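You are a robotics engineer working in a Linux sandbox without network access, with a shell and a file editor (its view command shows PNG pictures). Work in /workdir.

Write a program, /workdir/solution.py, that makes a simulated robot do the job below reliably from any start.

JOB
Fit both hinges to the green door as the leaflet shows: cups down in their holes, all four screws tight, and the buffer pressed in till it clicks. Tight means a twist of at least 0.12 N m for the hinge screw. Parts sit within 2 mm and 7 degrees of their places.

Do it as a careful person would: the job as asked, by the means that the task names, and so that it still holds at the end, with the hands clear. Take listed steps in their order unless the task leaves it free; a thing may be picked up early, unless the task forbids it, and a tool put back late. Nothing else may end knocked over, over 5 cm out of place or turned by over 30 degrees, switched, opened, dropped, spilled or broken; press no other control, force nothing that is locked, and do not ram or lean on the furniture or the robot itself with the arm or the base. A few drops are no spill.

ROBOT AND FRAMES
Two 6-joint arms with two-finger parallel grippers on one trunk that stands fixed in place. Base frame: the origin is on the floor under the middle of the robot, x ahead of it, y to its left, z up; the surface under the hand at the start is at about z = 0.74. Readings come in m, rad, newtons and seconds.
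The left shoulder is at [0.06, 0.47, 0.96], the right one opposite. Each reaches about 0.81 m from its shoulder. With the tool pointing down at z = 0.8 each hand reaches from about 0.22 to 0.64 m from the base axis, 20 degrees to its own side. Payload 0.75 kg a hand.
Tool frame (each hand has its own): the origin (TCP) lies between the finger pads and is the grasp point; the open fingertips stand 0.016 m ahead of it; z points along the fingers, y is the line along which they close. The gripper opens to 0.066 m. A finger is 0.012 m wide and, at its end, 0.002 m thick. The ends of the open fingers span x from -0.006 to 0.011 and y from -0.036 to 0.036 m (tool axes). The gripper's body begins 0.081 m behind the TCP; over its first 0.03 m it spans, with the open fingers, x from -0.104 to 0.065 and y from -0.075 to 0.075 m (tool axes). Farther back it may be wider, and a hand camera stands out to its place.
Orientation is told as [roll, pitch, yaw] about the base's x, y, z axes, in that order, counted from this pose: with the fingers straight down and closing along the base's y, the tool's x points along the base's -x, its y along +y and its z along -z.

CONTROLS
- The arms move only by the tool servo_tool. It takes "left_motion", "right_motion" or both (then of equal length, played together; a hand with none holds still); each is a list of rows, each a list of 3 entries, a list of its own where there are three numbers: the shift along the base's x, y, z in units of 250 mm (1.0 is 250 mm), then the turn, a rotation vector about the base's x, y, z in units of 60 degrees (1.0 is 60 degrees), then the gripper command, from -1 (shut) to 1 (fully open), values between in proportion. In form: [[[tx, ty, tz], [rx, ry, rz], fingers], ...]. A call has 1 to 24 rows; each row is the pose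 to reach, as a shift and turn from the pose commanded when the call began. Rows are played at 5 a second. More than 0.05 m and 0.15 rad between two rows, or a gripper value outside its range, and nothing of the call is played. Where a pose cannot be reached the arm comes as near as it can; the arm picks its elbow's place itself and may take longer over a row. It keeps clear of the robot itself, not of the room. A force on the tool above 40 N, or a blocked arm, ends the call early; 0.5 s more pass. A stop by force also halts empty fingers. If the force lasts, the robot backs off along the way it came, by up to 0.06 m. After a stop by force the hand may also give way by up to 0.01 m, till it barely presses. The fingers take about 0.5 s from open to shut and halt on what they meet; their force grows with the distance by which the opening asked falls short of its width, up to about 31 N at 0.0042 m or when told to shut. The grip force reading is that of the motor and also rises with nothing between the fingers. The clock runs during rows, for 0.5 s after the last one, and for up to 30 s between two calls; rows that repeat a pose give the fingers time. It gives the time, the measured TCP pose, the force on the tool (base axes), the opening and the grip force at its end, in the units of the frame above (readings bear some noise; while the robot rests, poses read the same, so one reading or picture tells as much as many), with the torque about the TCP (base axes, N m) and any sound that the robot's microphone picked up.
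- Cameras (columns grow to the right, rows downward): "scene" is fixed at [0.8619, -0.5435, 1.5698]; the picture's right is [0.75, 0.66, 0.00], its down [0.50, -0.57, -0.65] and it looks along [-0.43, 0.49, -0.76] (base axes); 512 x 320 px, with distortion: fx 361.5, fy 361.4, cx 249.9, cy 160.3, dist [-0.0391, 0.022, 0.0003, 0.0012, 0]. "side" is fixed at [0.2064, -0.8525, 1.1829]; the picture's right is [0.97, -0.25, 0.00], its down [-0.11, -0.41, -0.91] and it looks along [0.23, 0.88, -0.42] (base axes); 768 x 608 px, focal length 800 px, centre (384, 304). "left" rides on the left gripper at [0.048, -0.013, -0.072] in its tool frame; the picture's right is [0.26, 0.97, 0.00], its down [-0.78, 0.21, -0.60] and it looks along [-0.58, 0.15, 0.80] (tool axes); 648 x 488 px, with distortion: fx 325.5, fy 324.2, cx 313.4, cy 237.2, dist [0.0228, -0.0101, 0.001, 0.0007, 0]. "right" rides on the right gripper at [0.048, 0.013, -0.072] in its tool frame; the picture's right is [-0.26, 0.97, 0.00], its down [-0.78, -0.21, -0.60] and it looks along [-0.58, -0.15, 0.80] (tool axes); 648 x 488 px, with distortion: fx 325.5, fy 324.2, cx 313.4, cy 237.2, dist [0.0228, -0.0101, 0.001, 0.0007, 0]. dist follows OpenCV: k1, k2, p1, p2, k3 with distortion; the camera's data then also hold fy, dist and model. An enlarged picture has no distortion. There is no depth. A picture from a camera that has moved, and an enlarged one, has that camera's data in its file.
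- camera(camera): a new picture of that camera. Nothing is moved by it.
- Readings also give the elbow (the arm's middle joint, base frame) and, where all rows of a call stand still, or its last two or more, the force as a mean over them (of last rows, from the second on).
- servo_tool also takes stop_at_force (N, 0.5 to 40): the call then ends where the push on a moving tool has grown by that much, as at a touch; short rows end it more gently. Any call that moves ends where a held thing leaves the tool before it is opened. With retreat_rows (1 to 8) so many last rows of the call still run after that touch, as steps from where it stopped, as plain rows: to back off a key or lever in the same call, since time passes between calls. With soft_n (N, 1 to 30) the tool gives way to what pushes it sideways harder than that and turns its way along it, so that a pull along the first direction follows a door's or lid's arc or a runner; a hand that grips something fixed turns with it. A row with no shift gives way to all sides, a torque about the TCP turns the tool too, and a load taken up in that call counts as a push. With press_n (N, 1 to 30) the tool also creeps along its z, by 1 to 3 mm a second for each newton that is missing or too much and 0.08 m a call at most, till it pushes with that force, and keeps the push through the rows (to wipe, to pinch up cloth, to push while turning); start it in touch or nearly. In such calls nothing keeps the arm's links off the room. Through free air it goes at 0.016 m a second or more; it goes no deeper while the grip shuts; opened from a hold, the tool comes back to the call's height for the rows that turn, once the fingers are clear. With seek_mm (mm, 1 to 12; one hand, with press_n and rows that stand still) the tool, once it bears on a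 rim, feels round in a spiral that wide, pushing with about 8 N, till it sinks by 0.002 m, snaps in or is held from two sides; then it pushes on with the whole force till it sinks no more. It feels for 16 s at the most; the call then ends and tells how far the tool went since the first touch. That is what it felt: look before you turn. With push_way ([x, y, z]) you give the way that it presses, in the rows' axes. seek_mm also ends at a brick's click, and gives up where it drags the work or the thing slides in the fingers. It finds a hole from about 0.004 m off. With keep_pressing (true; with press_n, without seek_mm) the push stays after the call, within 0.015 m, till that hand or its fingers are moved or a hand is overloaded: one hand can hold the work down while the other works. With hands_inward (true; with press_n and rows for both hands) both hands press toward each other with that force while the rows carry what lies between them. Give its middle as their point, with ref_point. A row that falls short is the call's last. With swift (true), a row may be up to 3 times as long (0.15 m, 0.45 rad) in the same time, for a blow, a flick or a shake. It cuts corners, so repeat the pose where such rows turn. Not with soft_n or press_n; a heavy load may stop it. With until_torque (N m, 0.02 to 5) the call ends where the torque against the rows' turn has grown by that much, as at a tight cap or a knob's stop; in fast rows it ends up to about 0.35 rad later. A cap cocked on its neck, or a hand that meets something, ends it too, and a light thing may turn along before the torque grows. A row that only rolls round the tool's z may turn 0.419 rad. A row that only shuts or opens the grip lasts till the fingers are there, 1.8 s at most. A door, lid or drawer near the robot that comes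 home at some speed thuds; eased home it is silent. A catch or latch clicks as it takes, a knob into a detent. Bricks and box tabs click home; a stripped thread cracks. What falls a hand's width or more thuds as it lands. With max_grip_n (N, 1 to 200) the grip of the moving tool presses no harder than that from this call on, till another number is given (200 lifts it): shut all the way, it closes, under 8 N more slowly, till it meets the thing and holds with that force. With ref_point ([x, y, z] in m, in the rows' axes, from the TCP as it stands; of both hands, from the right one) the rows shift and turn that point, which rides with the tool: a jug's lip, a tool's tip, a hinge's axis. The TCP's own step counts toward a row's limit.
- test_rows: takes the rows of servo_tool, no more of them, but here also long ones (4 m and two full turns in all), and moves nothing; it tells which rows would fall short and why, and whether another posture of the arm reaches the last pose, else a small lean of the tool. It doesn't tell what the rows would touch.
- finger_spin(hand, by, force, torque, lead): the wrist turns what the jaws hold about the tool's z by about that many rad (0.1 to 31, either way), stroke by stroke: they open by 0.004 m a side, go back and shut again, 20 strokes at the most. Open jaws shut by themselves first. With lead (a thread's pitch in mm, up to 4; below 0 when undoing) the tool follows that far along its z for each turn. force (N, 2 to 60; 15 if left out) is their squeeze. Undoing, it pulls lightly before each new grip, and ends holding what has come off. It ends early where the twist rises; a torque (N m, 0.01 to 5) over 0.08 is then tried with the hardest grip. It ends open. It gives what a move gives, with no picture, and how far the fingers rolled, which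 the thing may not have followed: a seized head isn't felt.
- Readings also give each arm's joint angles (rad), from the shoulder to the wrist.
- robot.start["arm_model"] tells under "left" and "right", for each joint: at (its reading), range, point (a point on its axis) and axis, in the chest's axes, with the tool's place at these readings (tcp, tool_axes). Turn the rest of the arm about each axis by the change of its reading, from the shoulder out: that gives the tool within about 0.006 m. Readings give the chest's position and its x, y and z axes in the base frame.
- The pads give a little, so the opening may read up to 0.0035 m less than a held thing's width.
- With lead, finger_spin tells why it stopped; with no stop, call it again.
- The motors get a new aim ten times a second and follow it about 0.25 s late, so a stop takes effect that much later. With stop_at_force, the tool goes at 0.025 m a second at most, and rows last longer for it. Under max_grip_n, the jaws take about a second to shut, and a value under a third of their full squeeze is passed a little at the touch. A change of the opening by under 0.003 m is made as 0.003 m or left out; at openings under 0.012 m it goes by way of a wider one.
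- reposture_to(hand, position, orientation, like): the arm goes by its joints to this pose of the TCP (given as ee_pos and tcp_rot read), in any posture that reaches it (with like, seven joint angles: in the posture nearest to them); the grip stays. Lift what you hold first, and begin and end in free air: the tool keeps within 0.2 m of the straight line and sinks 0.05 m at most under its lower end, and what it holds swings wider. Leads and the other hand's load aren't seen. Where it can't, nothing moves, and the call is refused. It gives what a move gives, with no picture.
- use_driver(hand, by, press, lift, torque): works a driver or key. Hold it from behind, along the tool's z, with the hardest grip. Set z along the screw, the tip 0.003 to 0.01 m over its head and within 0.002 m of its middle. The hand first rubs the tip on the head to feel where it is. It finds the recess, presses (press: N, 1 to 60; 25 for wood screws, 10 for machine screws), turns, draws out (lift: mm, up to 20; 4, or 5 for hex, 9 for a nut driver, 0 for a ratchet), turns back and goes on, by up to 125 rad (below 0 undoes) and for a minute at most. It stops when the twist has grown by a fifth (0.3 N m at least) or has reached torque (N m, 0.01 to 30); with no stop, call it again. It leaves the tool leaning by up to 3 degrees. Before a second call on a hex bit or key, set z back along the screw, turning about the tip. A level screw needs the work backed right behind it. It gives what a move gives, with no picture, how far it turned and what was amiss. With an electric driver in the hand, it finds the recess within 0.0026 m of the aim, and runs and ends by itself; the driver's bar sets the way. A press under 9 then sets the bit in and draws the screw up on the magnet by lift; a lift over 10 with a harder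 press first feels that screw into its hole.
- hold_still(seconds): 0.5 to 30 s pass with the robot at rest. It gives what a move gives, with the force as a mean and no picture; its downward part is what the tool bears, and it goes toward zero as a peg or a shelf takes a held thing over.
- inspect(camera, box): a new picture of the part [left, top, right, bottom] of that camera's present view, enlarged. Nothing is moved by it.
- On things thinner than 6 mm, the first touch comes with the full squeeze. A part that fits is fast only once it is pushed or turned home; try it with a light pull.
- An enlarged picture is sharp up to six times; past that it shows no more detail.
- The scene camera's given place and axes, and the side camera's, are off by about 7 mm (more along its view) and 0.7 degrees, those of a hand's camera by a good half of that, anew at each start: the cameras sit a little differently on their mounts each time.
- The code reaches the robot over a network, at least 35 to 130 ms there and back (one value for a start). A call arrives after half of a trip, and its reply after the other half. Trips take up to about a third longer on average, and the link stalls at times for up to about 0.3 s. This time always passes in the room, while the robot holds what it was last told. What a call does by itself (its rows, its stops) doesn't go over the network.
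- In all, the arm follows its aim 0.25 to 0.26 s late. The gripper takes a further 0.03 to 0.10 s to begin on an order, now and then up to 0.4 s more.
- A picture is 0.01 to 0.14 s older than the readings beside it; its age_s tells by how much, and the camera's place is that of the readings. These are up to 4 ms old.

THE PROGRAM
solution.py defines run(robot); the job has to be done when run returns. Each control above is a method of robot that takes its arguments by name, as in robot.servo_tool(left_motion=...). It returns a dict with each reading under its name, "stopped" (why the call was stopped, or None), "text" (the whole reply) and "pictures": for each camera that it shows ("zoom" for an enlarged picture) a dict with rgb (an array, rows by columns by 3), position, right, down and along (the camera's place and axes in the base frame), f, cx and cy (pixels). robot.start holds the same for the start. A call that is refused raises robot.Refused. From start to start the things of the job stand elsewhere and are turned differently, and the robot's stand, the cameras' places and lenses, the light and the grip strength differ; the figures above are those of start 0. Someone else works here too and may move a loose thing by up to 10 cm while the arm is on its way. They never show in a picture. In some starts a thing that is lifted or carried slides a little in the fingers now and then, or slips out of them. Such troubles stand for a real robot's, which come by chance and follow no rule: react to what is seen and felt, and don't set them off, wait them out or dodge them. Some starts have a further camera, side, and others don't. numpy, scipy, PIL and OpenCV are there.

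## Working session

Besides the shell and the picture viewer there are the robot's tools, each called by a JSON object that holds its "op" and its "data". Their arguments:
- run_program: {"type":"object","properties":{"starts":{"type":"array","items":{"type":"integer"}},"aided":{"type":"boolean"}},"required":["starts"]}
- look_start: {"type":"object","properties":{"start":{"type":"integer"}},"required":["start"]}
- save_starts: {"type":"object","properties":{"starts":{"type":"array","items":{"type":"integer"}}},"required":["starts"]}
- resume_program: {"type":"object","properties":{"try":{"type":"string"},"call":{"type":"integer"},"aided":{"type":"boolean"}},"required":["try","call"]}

Start 0 reads:
t: 0.0
left_ee_pos: [0.284, 0.0556, 1.08]
left_tcp_rot: [0.021, 0.012, -0.005]
left_wrist_force: [0.2, -0.3, 0.8]
left_ft_torque: [-0.02, 0.0, 0.0]
left_width: 0.066
left_grip_force: 0.0
left_joint angles: [1.075, 0.457, 0.0, 0.855, 0.002, 1.854, 1.068]
left_elbow: [0.1481, 0.3071, 1.2031]
right_ee_pos: [0.3884, -0.3204, 1.0534]
right_tcp_rot: [-0.007, 0.019, 0.004]
right_wrist_force: [0.0, -0.3, -1.4]
right_ft_torque: [-0.06, 0.0, 0.01]
right_width: 0.066
right_grip_force: 0.0
right_joint angles: [0.428, 0.019, 0.0, 1.571, 0.002, 1.573, 0.422]
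right_elbow: [0.1191, -0.443, 1.2589]
chest position: [-0.0002, -0.0001, 0.96]
chest axes: [[1.0, 0.0, 0.0], [0.0, 1.0, 0.0], [0.0, 0.0, 1.0]]
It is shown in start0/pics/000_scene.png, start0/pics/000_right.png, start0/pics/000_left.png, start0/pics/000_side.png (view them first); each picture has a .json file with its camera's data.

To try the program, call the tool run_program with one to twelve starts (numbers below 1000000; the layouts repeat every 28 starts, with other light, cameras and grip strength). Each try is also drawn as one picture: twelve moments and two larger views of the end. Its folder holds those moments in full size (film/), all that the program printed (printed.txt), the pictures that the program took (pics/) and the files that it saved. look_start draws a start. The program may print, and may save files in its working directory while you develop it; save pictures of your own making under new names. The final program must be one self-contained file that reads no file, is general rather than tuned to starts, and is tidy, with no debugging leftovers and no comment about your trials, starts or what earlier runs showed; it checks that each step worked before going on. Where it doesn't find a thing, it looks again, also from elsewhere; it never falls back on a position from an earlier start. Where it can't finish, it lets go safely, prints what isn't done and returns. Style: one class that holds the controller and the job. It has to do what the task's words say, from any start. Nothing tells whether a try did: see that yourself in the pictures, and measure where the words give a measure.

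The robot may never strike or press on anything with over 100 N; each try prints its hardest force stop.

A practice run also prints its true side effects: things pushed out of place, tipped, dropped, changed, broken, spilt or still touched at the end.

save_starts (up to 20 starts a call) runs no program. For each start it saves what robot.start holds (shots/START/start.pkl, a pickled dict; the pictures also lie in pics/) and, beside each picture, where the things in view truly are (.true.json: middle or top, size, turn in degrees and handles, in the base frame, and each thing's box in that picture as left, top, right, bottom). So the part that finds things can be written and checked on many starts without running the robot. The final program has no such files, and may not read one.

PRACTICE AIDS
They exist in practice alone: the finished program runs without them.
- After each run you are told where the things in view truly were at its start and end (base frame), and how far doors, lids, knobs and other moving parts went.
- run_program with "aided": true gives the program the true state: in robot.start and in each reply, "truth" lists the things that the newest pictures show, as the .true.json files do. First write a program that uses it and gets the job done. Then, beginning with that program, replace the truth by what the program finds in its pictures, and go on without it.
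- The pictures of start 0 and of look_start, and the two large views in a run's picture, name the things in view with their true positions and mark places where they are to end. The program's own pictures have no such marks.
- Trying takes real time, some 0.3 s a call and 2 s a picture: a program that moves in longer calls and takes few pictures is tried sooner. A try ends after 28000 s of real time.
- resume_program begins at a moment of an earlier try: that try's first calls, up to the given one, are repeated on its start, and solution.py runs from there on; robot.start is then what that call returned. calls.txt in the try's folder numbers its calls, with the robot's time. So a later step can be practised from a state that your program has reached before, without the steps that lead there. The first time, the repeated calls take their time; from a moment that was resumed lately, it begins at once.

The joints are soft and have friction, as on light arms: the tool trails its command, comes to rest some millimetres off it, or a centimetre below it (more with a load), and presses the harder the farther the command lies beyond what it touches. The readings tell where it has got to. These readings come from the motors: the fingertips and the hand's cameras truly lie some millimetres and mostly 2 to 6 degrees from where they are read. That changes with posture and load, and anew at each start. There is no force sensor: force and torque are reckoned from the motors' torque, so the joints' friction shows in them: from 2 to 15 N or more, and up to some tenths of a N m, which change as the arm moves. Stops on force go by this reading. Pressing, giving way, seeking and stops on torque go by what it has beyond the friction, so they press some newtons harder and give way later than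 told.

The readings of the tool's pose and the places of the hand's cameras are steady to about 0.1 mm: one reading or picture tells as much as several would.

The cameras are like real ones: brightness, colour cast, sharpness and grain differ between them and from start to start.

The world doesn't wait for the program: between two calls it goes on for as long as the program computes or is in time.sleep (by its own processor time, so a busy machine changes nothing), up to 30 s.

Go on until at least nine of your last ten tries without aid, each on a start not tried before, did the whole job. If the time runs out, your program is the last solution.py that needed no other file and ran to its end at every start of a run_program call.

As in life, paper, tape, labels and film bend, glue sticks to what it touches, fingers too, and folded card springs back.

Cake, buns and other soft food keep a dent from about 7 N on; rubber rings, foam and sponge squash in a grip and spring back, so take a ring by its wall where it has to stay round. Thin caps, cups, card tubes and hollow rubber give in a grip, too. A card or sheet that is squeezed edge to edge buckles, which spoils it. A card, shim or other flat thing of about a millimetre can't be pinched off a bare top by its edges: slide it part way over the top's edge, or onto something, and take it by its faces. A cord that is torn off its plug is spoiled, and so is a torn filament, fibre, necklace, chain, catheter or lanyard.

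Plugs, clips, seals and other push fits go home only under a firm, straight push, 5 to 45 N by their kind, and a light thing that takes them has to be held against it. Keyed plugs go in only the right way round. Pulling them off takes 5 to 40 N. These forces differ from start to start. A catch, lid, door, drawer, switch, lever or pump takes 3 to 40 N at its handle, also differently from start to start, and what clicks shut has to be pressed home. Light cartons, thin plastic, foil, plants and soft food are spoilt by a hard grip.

```bash
cd /workdir; ls -laR . | head -50; for f in start0/pics/*.json; do echo $f; cat $f; echo; done; nproc; free -g; python3 -c "import cv2, scipy, numpy; print(cv2.__version__, scipy.__version__, numpy.__version__)"
```

```text
.:
total 16
drwxr-xr-x  4 agent agent 4096 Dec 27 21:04 .
drwxr-xr-x 22 root  root  4096 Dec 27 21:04 ..
drwxr-xr-x  2 agent agent 4096 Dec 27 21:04 pics
drwxr-xr-x  3 agent agent 4096 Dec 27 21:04 start0

./pics:
total 8
drwxr-xr-x 2 agent agent 4096 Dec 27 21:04 .
drwxr-xr-x 4 agent agent 4096 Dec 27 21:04 ..

./start0:
total 12
drwxr-xr-x 3 agent agent 4096 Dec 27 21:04 .
drwxr-xr-x 4 agent agent 4096 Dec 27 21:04 ..
drwxr-xr-x 2 agent agent 4096 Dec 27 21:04 pics

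./start0/pics:
total 1932
drwxr-xr-x 2 agent agent   4096 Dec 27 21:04 .
drwxr-xr-x 3 agent agent   4096 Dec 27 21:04 ..
-rw-r--r-- 1 agent agent    273 Jan  1  1970 000_left.json
-rw-r--r-- 1 agent agent 469076 Jan  1  1970 000_left.png
-rw-r--r-- 1 agent agent    276 Jan  1  1970 000_right.json
-rw-r--r-- 1 agent agent 473659 Jan  1  1970 000_right.png
-rw-r--r-- 1 agent agent    274 Jan  1  1970 000_scene.json
-rw-r--r-- 1 agent agent 291513 Jan  1  1970 000_scene.png
-rw-r--r-- 1 agent agent    198 Jan  1  1970 000_side.json
-rw-r--r-- 1 agent agent 712387 Jan  1  1970 000_side.png
start0/pics/000_left.json
{"position": [0.236, 0.0415, 1.153], "right": [-0.2513, 0.9676, 0.0218], "down": [0.7839, 0.1903, 0.5911], "along": [0.5678, 0.1657, -0.8063], "f": 325.5, "cx": 313.4, "cy": 237.2, "fy": 324.2, "dist": [0.0228, -0.0101, 0.001, 0.0007, 0], "model": "radial", "age_s": 0.039}
start0/pics/000_right.json
{"position": [0.3416, -0.3064, 1.1264], "right": [0.2512, 0.9679, -0.0132], "down": [0.788, -0.1966, 0.5834], "along": [0.562, -0.1569, -0.8121], "f": 325.5, "cx": 313.4, "cy": 237.2, "fy": 324.2, "dist": [0.0228, -0.0101, 0.001, 0.0007, 0], "model": "radial", "age_s": 0.023}
start0/pics/000_scene.json
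{"position": [0.8619, -0.5435, 1.5698], "right": [0.7544, 0.6564, 0.0], "down": [0.4962, -0.5703, -0.6546], "along": [-0.4297, 0.4938, -0.756], "f": 361.5, "cx": 249.9, "cy": 160.3, "fy": 361.4, "dist": [-0.0391, 0.022, 0.0003, 0.0012, 0], "model": "radial", "age_s": 0.098}
start0/pics/000_side.json
{"position": [0.2064, -0.8525, 1.1829], "right": [0.9681, -0.2505, 0.0], "down": [-0.1064, -0.411, -0.9054], "along": [0.2268, 0.8766, -0.4245], "f": 800.5, "cx": 384.0, "cy": 304.0, "age_s": 0.077}
2
               total        used        free      shared  buff/cache   available
Mem:               3           0           3           0           0           3
Swap:              0           0           0
4.12.0 1.16.1 2.3.5
```

View /workdir/start0/pics/000_scene.png

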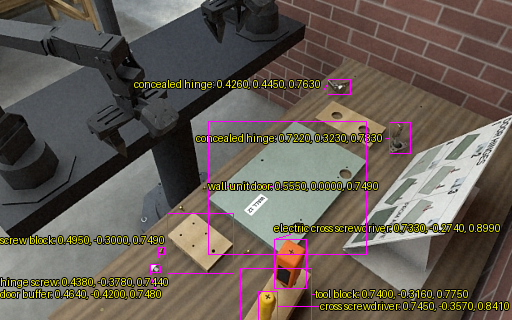

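View /workdir/start0/pics/000_right.png

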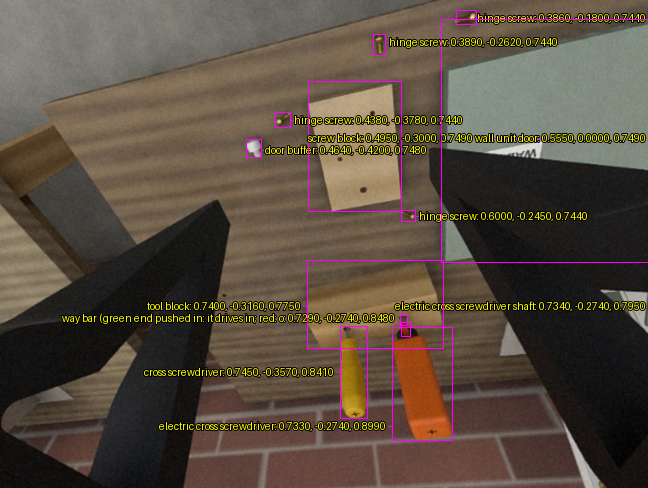

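View /workdir/start0/pics/000_left.png

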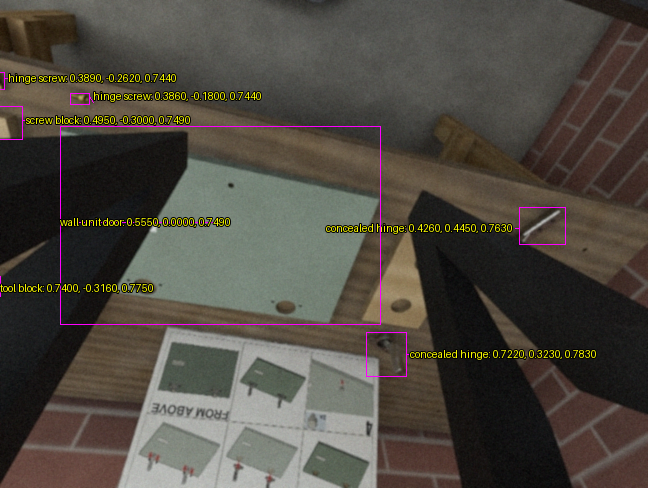

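View /workdir/start0/pics/000_side.png

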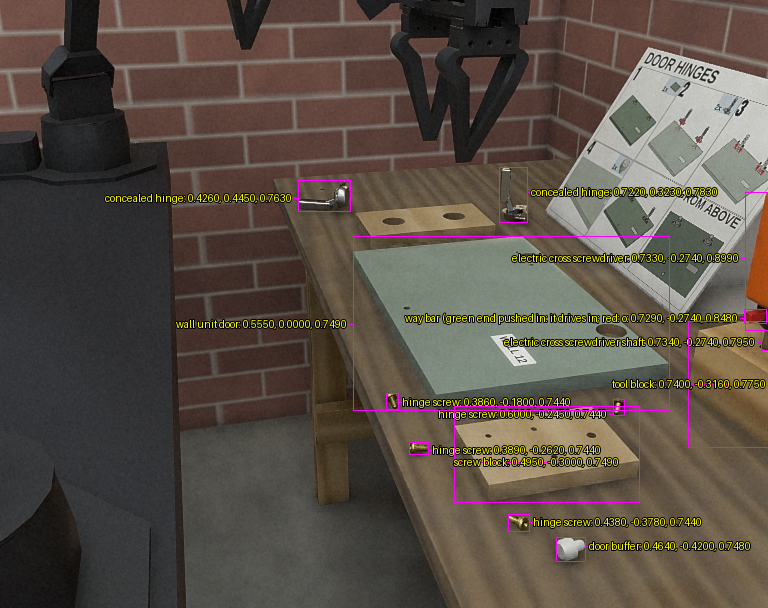

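{"op": "save_starts", "data": {"starts": [0,1,2,3,4,5,6,7,8,9,10,11,12,13,14,15,16,17,18,19]}}

```text
shots/0: start.pkl, pics/000_scene.true.json, pics/000_right.true.json, pics/000_left.true.json, pics/000_side.true.json
shots/1: start.pkl, pics/000_scene.true.json, pics/000_right.true.json, pics/000_left.true.json, pics/000_side.true.json
shots/2: start.pkl, pics/000_scene.true.json, pics/000_right.true.json, pics/000_left.true.json, pics/000_side.true.json
shots/3: start.pkl, pics/000_scene.true.json, pics/000_right.true.json, pics/000_left.true.json, pics/000_side.true.json
shots/4: start.pkl, pics/000_scene.true.json, pics/000_right.true.json, pics/000_left.true.json, pics/000_side.true.json
shots/5: start.pkl, pics/000_scene.true.json, pics/000_right.true.json, pics/000_left.true.json, pics/000_side.true.json
shots/6: start.pkl, pics/000_scene.true.json, pics/000_right.true.json, pics/000_left.true.json, pics/000_side.true.json
shots/7: start.pkl, pics/000_scene.true.json, pics/000_right.true.json, pics/000_left.true.json, pics/000_side.true.json
shots/8: start.pkl, pics/000_scene.true.json, pics/000_right.true.json, pics/000_left.true.json, pics/000_side.true.json
shots/9: start.pkl, pics/000_scene.true.json, pics/000_right.true.json, pics/000_left.true.json, pics/000_side.true.json
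shots/10: start.pkl, pics/000_scene.true.json, pics/000_right.true.json, pics/000_left.true.json, pics/000_side.true.json
shots/11: start.pkl, pics/000_scene.true.json, pics/000_right.true.json, pics/000_left.true.json, pics/000_side.true.json
shots/12: start.pkl, pics/000_scene.true.json, pics/000_right.true.json, pics/000_left.true.json, pics/000_side.true.json
shots/13: start.pkl, pics/000_scene.true.json, pics/000_right.true.json, pics/000_left.true.json, pics/000_side.true.json
shots/14: start.pkl, pics/000_scene.true.json, pics/000_right.true.json, pics/000_left.true.json, pics/000_side.true.json
shots/15: start.pkl, pics/000_scene.true.json, pics/000_right.true.json, pics/000_left.true.json, pics/000_side.true.json
shots/16: start.pkl, pics/000_scene.true.json, pics/000_right.true.json, pics/000_left.true.json, pics/000_side.true.json
shots/17: start.pkl, pics/000_scene.true.json, pics/000_right.true.json, pics/000_left.true.json, pics/000_side.true.json
shots/18: start.pkl, pics/000_scene.true.json, pics/000_right.true.json, pics/000_left.true.json, pics/000_side.true.json
shots/19: start.pkl, pics/000_scene.true.json, pics/000_right.true.json, pics/000_left.true.json, pics/000_side.true.json
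```

{"op": "look_start", "data": {"start": 1}}

```text
t: 0.0
left_ee_pos: [0.2886, 0.0127, 1.0424]
left_tcp_rot: [0.021, 0.01, -0.004]
left_wrist_force: [-0.4, 0.7, -0.2]
left_ft_torque: [-0.03, -0.01, 0.02]
left_width: 0.066
left_grip_force: 0.0
left_joint angles: [1.107, 0.632, 0.0, 0.684, 0.0, 1.848, 1.101]
left_elbow: [0.1609, 0.2681, 1.167]
right_ee_pos: [0.3435, -0.3643, 1.0404]
right_tcp_rot: [-0.005, 0.016, 0.002]
right_wrist_force: [0.8, -0.7, -0.5]
right_ft_torque: [0.02, 0.03, 0.0]
right_width: 0.066
right_grip_force: 0.1
right_joint angles: [0.356, -0.173, 0.0, 1.829, 0.002, 1.503, 0.353]
right_elbow: [0.0671, -0.4681, 1.266]
chest position: [0.0001, -0.0001, 0.96]
chest axes: [[1.0, 0.0, 0.0], [0.0, 1.0, 0.0], [0.0, 0.0, 1.0]]
pictures: runs/002_start1/pics/000_scene.png, runs/002_start1/pics/000_right.png, runs/002_start1/pics/000_left.png, runs/002_start1/pics/000_side.png
```

```bash
cd /workdir; ls shots/0 shots/0/pics; for c in scene right left side; do echo $c; cat shots/0/pics/000_$c.true.json; echo; done; python3 -c "
import pickle,pprint
d=pickle.load(open('shots/0/start.pkl','rb'))
for k,v in d.items():
    if k=='pictures':
        for c,p in v.items(): print(c,{a:(b.shape if hasattr(b,'shape') and b.ndim>1 else b) for a,b in p.items()})
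    else:
        print(k); pprint.pprint(v,width=200)
"
```

```text
shots/0:
pics
start.pkl

shots/0/pics:
000_left.json
000_left.png
000_left.true.json
000_right.json
000_right.png
000_right.true.json
000_scene.json
000_scene.png
000_scene.true.json
000_side.json
000_side.png
000_side.true.json
scene
{"time_s": 0.0, "things": [{"name": "concealed hinge", "centre": [0.722, 0.323, 0.783], "size": [0.066, 0.046, 0.085], "yaw": 64.0, "tilt": 0, "foot_top_z": [0.74, 0.826], "box": [389, 122, 410, 153]}, {"name": "concealed hinge", "centre": [0.426, 0.445, 0.763], "size": [0.066, 0.046, 0.085], "yaw": 63.0, "tilt": 90, "foot_top_z": [0.74, 0.786], "box": [327, 79, 350, 94]}, {"name": "hinge screw", "centre": [0.438, -0.378, 0.744], "size": [0.011, 0.011, 0.017], "yaw": 162.0, "tilt": 77, "foot_top_z": [0.736, 0.753], "box": [158, 247, 164, 254]}, {"name": "hinge screw", "centre": [0.389, -0.262, 0.744], "size": [0.011, 0.011, 0.017], "yaw": -49.0, "tilt": 77, "foot_top_z": [0.736, 0.753]}, {"name": "hinge screw", "centre": [0.386, -0.18, 0.744], "size": [0.011, 0.011, 0.017], "yaw": -137.0, "tilt": 77, "foot_top_z": [0.736, 0.753]}, {"name": "hinge screw", "centre": [0.6, -0.245, 0.744], "size": [0.011, 0.011, 0.017], "yaw": -126.0, "tilt": 76, "foot_top_z": [0.737, 0.752]}, {"name": "door buffer", "centre": [0.464, -0.42, 0.748], "size": [0.016, 0.016, 0.02], "yaw": 9.0, "tilt": 90, "foot_top_z": [0.74, 0.756], "box": [150, 264, 159, 272]}, {"name": "screw block", "centre": [0.495, -0.3, 0.749], "size": [0.09, 0.14, 0.018], "yaw": -90.0, "tilt": 0, "foot_top_z": [0.74, 0.758], "box": [167, 213, 233, 273]}, {"name": "electric cross screwdriver", "centre": [0.733, -0.274, 0.899], "size": [0.042, 0.042, 0.134], "yaw": -83.0, "tilt": 0, "foot_top_z": [0.832, 0.966], "box": [274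, 239, 306, 288]}, {"name": "way bar (green end pushed in: it drives in; red: o", "centre": [0.729, -0.274, 0.848], "moves": "slides", "axis": [-0.99, -0.13, -0.01], "now": 0.005, "shut_open": [-0.005, 0.005]}, {"name": "cross screwdriver", "centre": [0.745, -0.357, 0.841], "size": [0.032, 0.028, 0.19], "yaw": -83.0, "tilt": 1, "foot_top_z": [0.746, 0.936], "box": [258, 291, 277, 323]}, {"name": "wall unit door", "centre": [0.555, 0.0, 0.749], "size": [0.397, 0.26, 0.018], "yaw": -90.0, "tilt": 0, "foot_top_z": [0.74, 0.758], "box": [208, 121, 366, 254]}, {"name": "electric cross screwdriver shaft", "centre": [0.734, -0.274, 0.795], "moves": "turns", "axis": [-0.01, 0.0, 1.0], "pivot": [0.734, -0.274, 0.746], "now": -0.0, "shut_open": [0.0, 360.0]}, {"name": "tool block", "centre": [0.74, -0.316, 0.775], "size": [0.19, 0.07, 0.07], "yaw": -83.0, "tilt": 0, "foot_top_z": [0.74, 0.81], "box": [240, 268, 311, 326]}]}
right
{"time_s": 0.0, "things": [{"name": "concealed hinge", "centre": [0.722, 0.323, 0.783], "size": [0.066, 0.046, 0.085], "yaw": 64.0, "tilt": 0, "foot_top_z": [0.74, 0.826]}, {"name": "concealed hinge", "centre": [0.426, 0.445, 0.763], "size": [0.066, 0.046, 0.085], "yaw": 63.0, "tilt": 90, "foot_top_z": [0.74, 0.786]}, {"name": "hinge screw", "centre": [0.438, -0.378, 0.744], "size": [0.011, 0.011, 0.017], "yaw": 162.0, "tilt": 77, "foot_top_z": [0.736, 0.753], "box": [275, 112, 290, 127]}, {"name": "hinge screw", "centre": [0.389, -0.262, 0.744], "size": [0.011, 0.011, 0.017], "yaw": -49.0, "tilt": 77, "foot_top_z": [0.736, 0.753], "box": [373, 34, 385, 55]}, {"name": "hinge screw", "centre": [0.386, -0.18, 0.744], "size": [0.011, 0.011, 0.017], "yaw": -137.0, "tilt": 77, "foot_top_z": [0.736, 0.753], "box": [456, 10, 476, 24]}, {"name": "hinge screw", "centre":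 [0.6, -0.245, 0.744], "size": [0.011, 0.011, 0.017], "yaw": -126.0, "tilt": 76, "foot_top_z": [0.737, 0.752], "box": [401, 210, 415, 221]}, {"name": "door buffer", "centre": [0.464, -0.42, 0.748], "size": [0.016, 0.016, 0.02], "yaw": 9.0, "tilt": 90, "foot_top_z": [0.74, 0.756], "box": [246, 139, 261, 157]}, {"name": "screw block", "centre": [0.495, -0.3, 0.749], "size": [0.09, 0.14, 0.018], "yaw": -90.0, "tilt": 0, "foot_top_z": [0.74, 0.758], "box": [308, 81, 401, 211]}, {"name": "electric cross screwdriver", "centre": [0.733, -0.274, 0.899], "size": [0.042, 0.042, 0.134], "yaw": -83.0, "tilt": 0, "foot_top_z": [0.832, 0.966], "box": [392, 327, 452, 440]}, {"name": "way bar (green end pushed in: it drives in; red: o", "centre": [0.729, -0.274, 0.848], "moves": "slides", "axis": [-0.99, -0.13, -0.01], "now": 0.005, "shut_open": [-0.005, 0.005], "box": [401, 322, 410, 336]}, {"name": "cross screwdriver", "centre": [0.745, -0.357, 0.841], "size": [0.032, 0.028, 0.19], "yaw": -83.0, "tilt": 1, "foot_top_z": [0.746, 0.936], "box": [340, 326, 367, 418]}, {"name": "wall unit door", "centre": [0.555, 0.0, 0.749], "size": [0.397, 0.26, 0.018], "yaw": -90.0, "tilt": 0, "foot_top_z": [0.74, 0.758], "box": [441, 19, 653, 262]}, {"name": "electric cross screwdriver shaft", "centre": [0.734, -0.274, 0.795], "moves": "turns", "axis": [-0.01, 0.0, 1.0], "pivot": [0.734, -0.274, 0.746], "now": -0.0, "shut_open": [0.0, 360.0], "box": [400, 315, 407, 325]}, {"name": "tool block", "centre": [0.74, -0.316, 0.775], "size": [0.19, 0.07, 0.07], "yaw": -83.0, "tilt": 0, "foot_top_z": [0.74, 0.81], "box": [307, 260, 443, 348]}]}
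left
{"time_s": 0.0, "things": [{"name": "concealed hinge", "centre": [0.722, 0.323, 0.783], "size": [0.066, 0.046, 0.085], "yaw": 64.0, "tilt": 0, "foot_top_z": [0.74, 0.826], "box": [366, 332, 406, 376]}, {"name": "concealed hinge", "centre": [0.426, 0.445, 0.763], "size": [0.066, 0.046, 0.085], "yaw": 63.0, "tilt": 90, "foot_top_z": [0.74, 0.786], "box": [519, 207, 565, 244]}, {"name": "hinge screw", "centre": [0.438, -0.378, 0.744], "size": [0.011, 0.011, 0.017], "yaw": 162.0, "tilt": 77, "foot_top_z": [0.736, 0.753]}, {"name": "hinge screw", "centre": [0.389, -0.262, 0.744], "size": [0.011, 0.011, 0.017], "yaw": -49.0, "tilt": 77, "foot_top_z": [0.736, 0.753], "box": [-12, 72, 4, 89]}, {"name": "hinge screw", "centre": [0.386, -0.18, 0.744], "size": [0.011, 0.011, 0.017], "yaw": -137.0, "tilt": 77, "foot_top_z": [0.736, 0.753], "box": [70, 93, 89, 104]}, {"name": "hinge screw", "centre": [0.6, -0.245, 0.744], "size": [0.011, 0.011, 0.017], "yaw": -126.0, "tilt": 76, "foot_top_z": [0.737, 0.752]}, {"name": "door buffer", "centre": [0.464, -0.42, 0.748], "size": [0.016, 0.016, 0.02], "yaw": 9.0, "tilt": 90, "foot_top_z": [0.74, 0.756]}, {"name": "screw block", "centre": [0.495, -0.3, 0.749], "size": [0.09, 0.14, 0.018], "yaw": -90.0, "tilt": 0, "foot_top_z": [0.74, 0.758], "box": [-24, 106, 22, 139]}, {"name": "electric cross screwdriver", "centre": [0.733, -0.274, 0.899], "size": [0.042, 0.042, 0.134], "yaw": -83.0, "tilt": 0, "foot_top_z": [0.832, 0.966]}, {"name": "way bar (green end pushed in: it drives in; red: o", "centre": [0.729, -0.274, 0.848], "moves": "slides", "axis": [-0.99, -0.13, -0.01], "now": 0.005, "shut_open": [-0.005, 0.005]}, {"name": "cross screwdriver", "centre": [0.745, -0.357, 0.841], "size": [0.032, 0.028, 0.19], "yaw": -83.0, "tilt": 1, "foot_top_z":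 [0.746, 0.936]}, {"name": "wall unit door", "centre": [0.555, 0.0, 0.749], "size": [0.397, 0.26, 0.018], "yaw": -90.0, "tilt": 0, "foot_top_z": [0.74, 0.758], "box": [60, 126, 380, 324]}, {"name": "electric cross screwdriver shaft", "centre": [0.734, -0.274, 0.795], "moves": "turns", "axis": [-0.01, 0.0, 1.0], "pivot": [0.734, -0.274, 0.746], "now": -0.0, "shut_open": [0.0, 360.0]}, {"name": "tool block", "centre": [0.74, -0.316, 0.775], "size": [0.19, 0.07, 0.07], "yaw": -83.0, "tilt": 0, "foot_top_z": [0.74, 0.81], "box": [-25, 276, 0, 296]}]}
side
{"time_s": 0.0, "things": [{"name": "concealed hinge", "centre": [0.722, 0.323, 0.783], "size": [0.066, 0.046, 0.085], "yaw": 64.0, "tilt": 0, "foot_top_z": [0.74, 0.826], "box": [499, 167, 527, 222]}, {"name": "concealed hinge", "centre": [0.426, 0.445, 0.763], "size": [0.066, 0.046, 0.085], "yaw": 63.0, "tilt": 90, "foot_top_z": [0.74, 0.786], "box": [298, 180, 350, 211]}, {"name": "hinge screw", "centre": [0.438, -0.378, 0.744], "size": [0.011, 0.011, 0.017], "yaw": 162.0, "tilt": 77, "foot_top_z": [0.736, 0.753], "box": [508, 514, 529, 531]}, {"name": "hinge screw", "centre": [0.389, -0.262, 0.744], "size": [0.011, 0.011, 0.017], "yaw": -49.0, "tilt": 77, "foot_top_z": [0.736, 0.753], "box": [409, 442, 428, 454]}, {"name": "hinge screw", "centre": [0.386, -0.18, 0.744], "size": [0.011, 0.011, 0.017], "yaw": -137.0, "tilt": 77, "foot_top_z": [0.736, 0.753], "box": [386, 393, 398, 409]}, {"name": "hinge screw", "centre": [0.6, -0.245, 0.744], "size": [0.011, 0.011, 0.017], "yaw": -126.0, "tilt": 76, "foot_top_z": [0.737, 0.752], "box": [613, 399, 624, 415]}, {"name": "door buffer", "centre": [0.464, -0.42, 0.748], "size": [0.016, 0.016, 0.02], "yaw": 9.0, "tilt": 90, "foot_top_z": [0.74, 0.756], "box": [556, 537, 585, 561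]}, {"name": "screw block", "centre": [0.495, -0.3, 0.749], "size": [0.09, 0.14, 0.018], "yaw": -90.0, "tilt": 0, "foot_top_z": [0.74, 0.758], "box": [454, 406, 639, 502]}, {"name": "electric cross screwdriver", "centre": [0.733, -0.274, 0.899], "size": [0.042, 0.042, 0.134], "yaw": -83.0, "tilt": 0, "foot_top_z": [0.832, 0.966], "box": [745, 192, 768, 330]}, {"name": "way bar (green end pushed in: it drives in; red: o", "centre": [0.729, -0.274, 0.848], "moves": "slides", "axis": [-0.99, -0.13, -0.01], "now": 0.005, "shut_open": [-0.005, 0.005], "box": [744, 309, 766, 323]}, {"name": "cross screwdriver", "centre": [0.745, -0.357, 0.841], "size": [0.032, 0.028, 0.19], "yaw": -83.0, "tilt": 1, "foot_top_z": [0.746, 0.936]}, {"name": "wall unit door", "centre": [0.555, 0.0, 0.749], "size": [0.397, 0.26, 0.018], "yaw": -90.0, "tilt": 0, "foot_top_z": [0.74, 0.758], "box": [353, 236, 669, 410]}, {"name": "electric cross screwdriver shaft", "centre": [0.734, -0.274, 0.795], "moves": "turns", "axis": [-0.01, 0.0, 1.0], "pivot": [0.734, -0.274, 0.746], "now": -0.0, "shut_open": [0.0, 360.0], "box": [761, 330, 768, 350]}, {"name": "tool block", "centre": [0.74, -0.316, 0.775], "size": [0.19, 0.07, 0.07], "yaw": -83.0, "tilt": 0, "foot_top_z": [0.74, 0.81], "box": [688, 321, 768, 447]}]}
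stopped
None
text
('t: 0.0\n'
 'left_ee_pos: [0.284, 0.0556, 1.08]\n'
 'left_tcp_rot: [0.021, 0.012, -0.005]\n'
 'left_wrist_force: [0.2, -0.3, 0.8]\n'
 'left_ft_torque: [-0.02, 0.0, 0.0]\n'
 'left_width: 0.066\n'
 'left_grip_force: 0.0\n'
 'left_joint angles: [1.075, 0.457, 0.0, 0.855, 0.002, 1.854, 1.068]\n'
 'left_elbow: [0.1481, 0.3071, 1.2031]\n'
 'right_ee_pos: [0.3884, -0.3204, 1.0534]\n'
 'right_tcp_rot: [-0.007, 0.019, 0.004]\n'
 'right_wrist_force: [0.0, -0.3, -1.4]\n'
 'right_ft_torque: [-0.06, 0.0, 0.01]\n'
 'right_width: 0.066\n'
 'right_grip_force: 0.0\n'
 'right_joint angles: [0.428, 0.019, 0.0, 1.571, 0.002, 1.573, 0.422]\n'
 'right_elbow: [0.1191, -0.443, 1.2589]\n'
 'chest position: [-0.0002, -0.0001, 0.96]\n'
 'chest axes: [[1.0, 0.0, 0.0], [0.0, 1.0, 0.0], [0.0, 0.0, 1.0]]')
t
0.0
left_ee_pos
[0.284, 0.0556, 1.08]
left_tcp_rot
[0.021, 0.012, -0.005]
left_wrist_force
[0.2, -0.3, 0.8]
left_ft_torque
[-0.02, 0.0, 0.0]
left_width
0.066
left_grip_force
0.0
left_joint angles
[1.075, 0.457, 0.0, 0.855, 0.002, 1.854, 1.068]
left_elbow
[0.1481, 0.3071, 1.2031]
right_ee_pos
[0.3884, -0.3204, 1.0534]
right_tcp_rot
[-0.007, 0.019, 0.004]
right_wrist_force
[0.0, -0.3, -1.4]
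right_ft_torque
[-0.06, 0.0, 0.01]
right_width
0.066
right_grip_force
0.0
right_joint angles
[0.428, 0.019, 0.0, 1.571, 0.002, 1.573, 0.422]
right_elbow
[0.1191, -0.443, 1.2589]
chest position
[-0.0002, -0.0001, 0.96]
chest axes
[[1.0, 0.0, 0.0], [0.0, 1.0, 0.0], [0.0, 0.0, 1.0]]
scene {'position': array([ 0.8619, -0.5435,  1.5698]), 'right': array([0.7544, 0.6564, 0.    ]), 'down': array([ 0.4962, -0.5703, -0.6546]), 'along': array([-0.4297,  0.4938, -0.756 ]), 'f': 361.5, 'cx': 249.9, 'cy': 160.3, 'fy': 361.4, 'dist': array([-0.0391,  0.022 ,  0.0003,  0.0012,  0.    ]), 'model': 'radial', 'age_s': 0.098, 'rgb': (320, 512, 3)}
right {'position': array([ 0.3416, -0.3064,  1.1264]), 'right': array([ 0.2512,  0.9679, -0.0132]), 'down': array([ 0.788 , -0.1966,  0.5834]), 'along': array([ 0.562 , -0.1569, -0.8121]), 'f': 325.5, 'cx': 313.4, 'cy': 237.2, 'fy': 324.2, 'dist': array([ 0.0228, -0.0101,  0.001 ,  0.0007,  0.    ]), 'model': 'radial', 'age_s': 0.023, 'rgb': (488, 648, 3)}
left {'position': array([0.236 , 0.0415, 1.153 ]), 'right': array([-0.2513,  0.9676,  0.0218]), 'down': array([0.7839, 0.1903, 0.5911]), 'along': array([ 0.5678,  0.1657, -0.8063]), 'f': 325.5, 'cx': 313.4, 'cy': 237.2, 'fy': 324.2, 'dist': array([ 0.0228, -0.0101,  0.001 ,  0.0007,  0.    ]), 'model': 'radial', 'age_s': 0.039, 'rgb': (488, 648, 3)}
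side {'position': array([ 0.2064, -0.8525,  1.1829]), 'right': array([ 0.9681, -0.2505,  0.    ]), 'down': array([-0.1064, -0.411 , -0.9054]), 'along': array([ 0.2268,  0.8766, -0.4245]), 'f': 800.5, 'cx': 384.0, 'cy': 304.0, 'age_s': 0.077, 'rgb': (608, 768, 3)}
arm_model
{'left': {'at': [1.0753, 0.45693, 0.0, 0.85573, 0.00087, 1.85284, 1.06884],
          'axis': [[0.0, 0.0, -1.0], [0.8797, 0.4755, 0.0], [0.0, 0.0, 0.0], [0.8797, 0.4755, 0.0], [-0.4598, 0.8505, -0.2553], [0.8798, 0.4753, -0.0009], [0.0122, -0.0207, 0.9997]],
          'point': [[0.06, 0.47, -0.0481], [0.06, 0.47, 0.0], [0.06, 0.47, 0.0], [0.1483, 0.3066, 0.243], [0.2403, 0.1364, 0.294], [0.2863, 0.0514, 0.3195], [0.285, 0.0536, 0.2148]],
          'range': [[-3.05433, 3.05433], [-1.81514, 1.22173], [0.0, 0.0], [0.03491, 3.10669], [-3.05433, 3.05433], [-1.8326, 2.19911], [-3.05433, 3.05433]],
          'slides': [False, False, False, False, False, False, False],
          'tcp': [0.2839, 0.0555, 0.1199],
          'tool_axes': [[-0.9999, 0.0057, 0.0115], [0.0059, 0.9998, 0.0206], [-0.0114, 0.0207, -0.9997]]},
 'right': {'at': [0.42691, 0.01833, 0.0, 1.5708, 0.00157, 1.57307, 0.42254],
           'axis': [[0.0, 0.0, 1.0], [-0.4141, 0.9102, 0.0], [0.0, 0.0, 0.0], [-0.4141, 0.9102, 0.0], [0.9101, 0.414, -0.0184], [-0.4141, 0.9102, 0.0016], [-0.0194, -0.0071, -0.9998]],
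           'point': [[0.06, -0.47, -0.048], [0.06, -0.47, 0.0], [0.06, -0.47, 0.0], [0.1192, -0.4431, 0.2989], [0.3012, -0.3603, 0.2952], [0.3922, -0.3189, 0.2933], [0.3902, -0.3196, 0.1886]],
           'range': [[-3.05433, 3.05433], [-1.81514, 1.22173], [0.0, 0.0], [0.03491, 3.10669], [-3.05433, 3.05433], [-1.8326, 2.19911], [-3.05433, 3.05433]],
           'slides': [False, False, False, False, False, False, False],
           'tcp': [0.3884, -0.3203, 0.0936],
           'tool_axes': [[-0.9998, -0.0035, 0.0186], [-0.0037, 1.0, -0.007], [-0.0186, -0.0071, -0.9998]]}}
```

{"op": "save_starts", "data": {"starts": [20,21,22,23,24,25,26,27]}}

```text
shots/20: start.pkl, pics/000_scene.true.json, pics/000_right.true.json, pics/000_left.true.json, pics/000_side.true.json
shots/21: start.pkl, pics/000_scene.true.json, pics/000_right.true.json, pics/000_left.true.json, pics/000_side.true.json
shots/22: start.pkl, pics/000_scene.true.json, pics/000_right.true.json, pics/000_left.true.json, pics/000_side.true.json
shots/23: start.pkl, pics/000_scene.true.json, pics/000_right.true.json, pics/000_left.true.json, pics/000_side.true.json
shots/24: start.pkl, pics/000_scene.true.json, pics/000_right.true.json, pics/000_left.true.json, pics/000_side.true.json
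shots/25: start.pkl, pics/000_scene.true.json, pics/000_right.true.json, pics/000_left.true.json, pics/000_side.true.json
shots/26: start.pkl, pics/000_scene.true.json, pics/000_right.true.json, pics/000_left.true.json, pics/000_side.true.json
shots/27: start.pkl, pics/000_scene.true.json, pics/000_right.true.json, pics/000_left.true.json, pics/000_side.true.json
```

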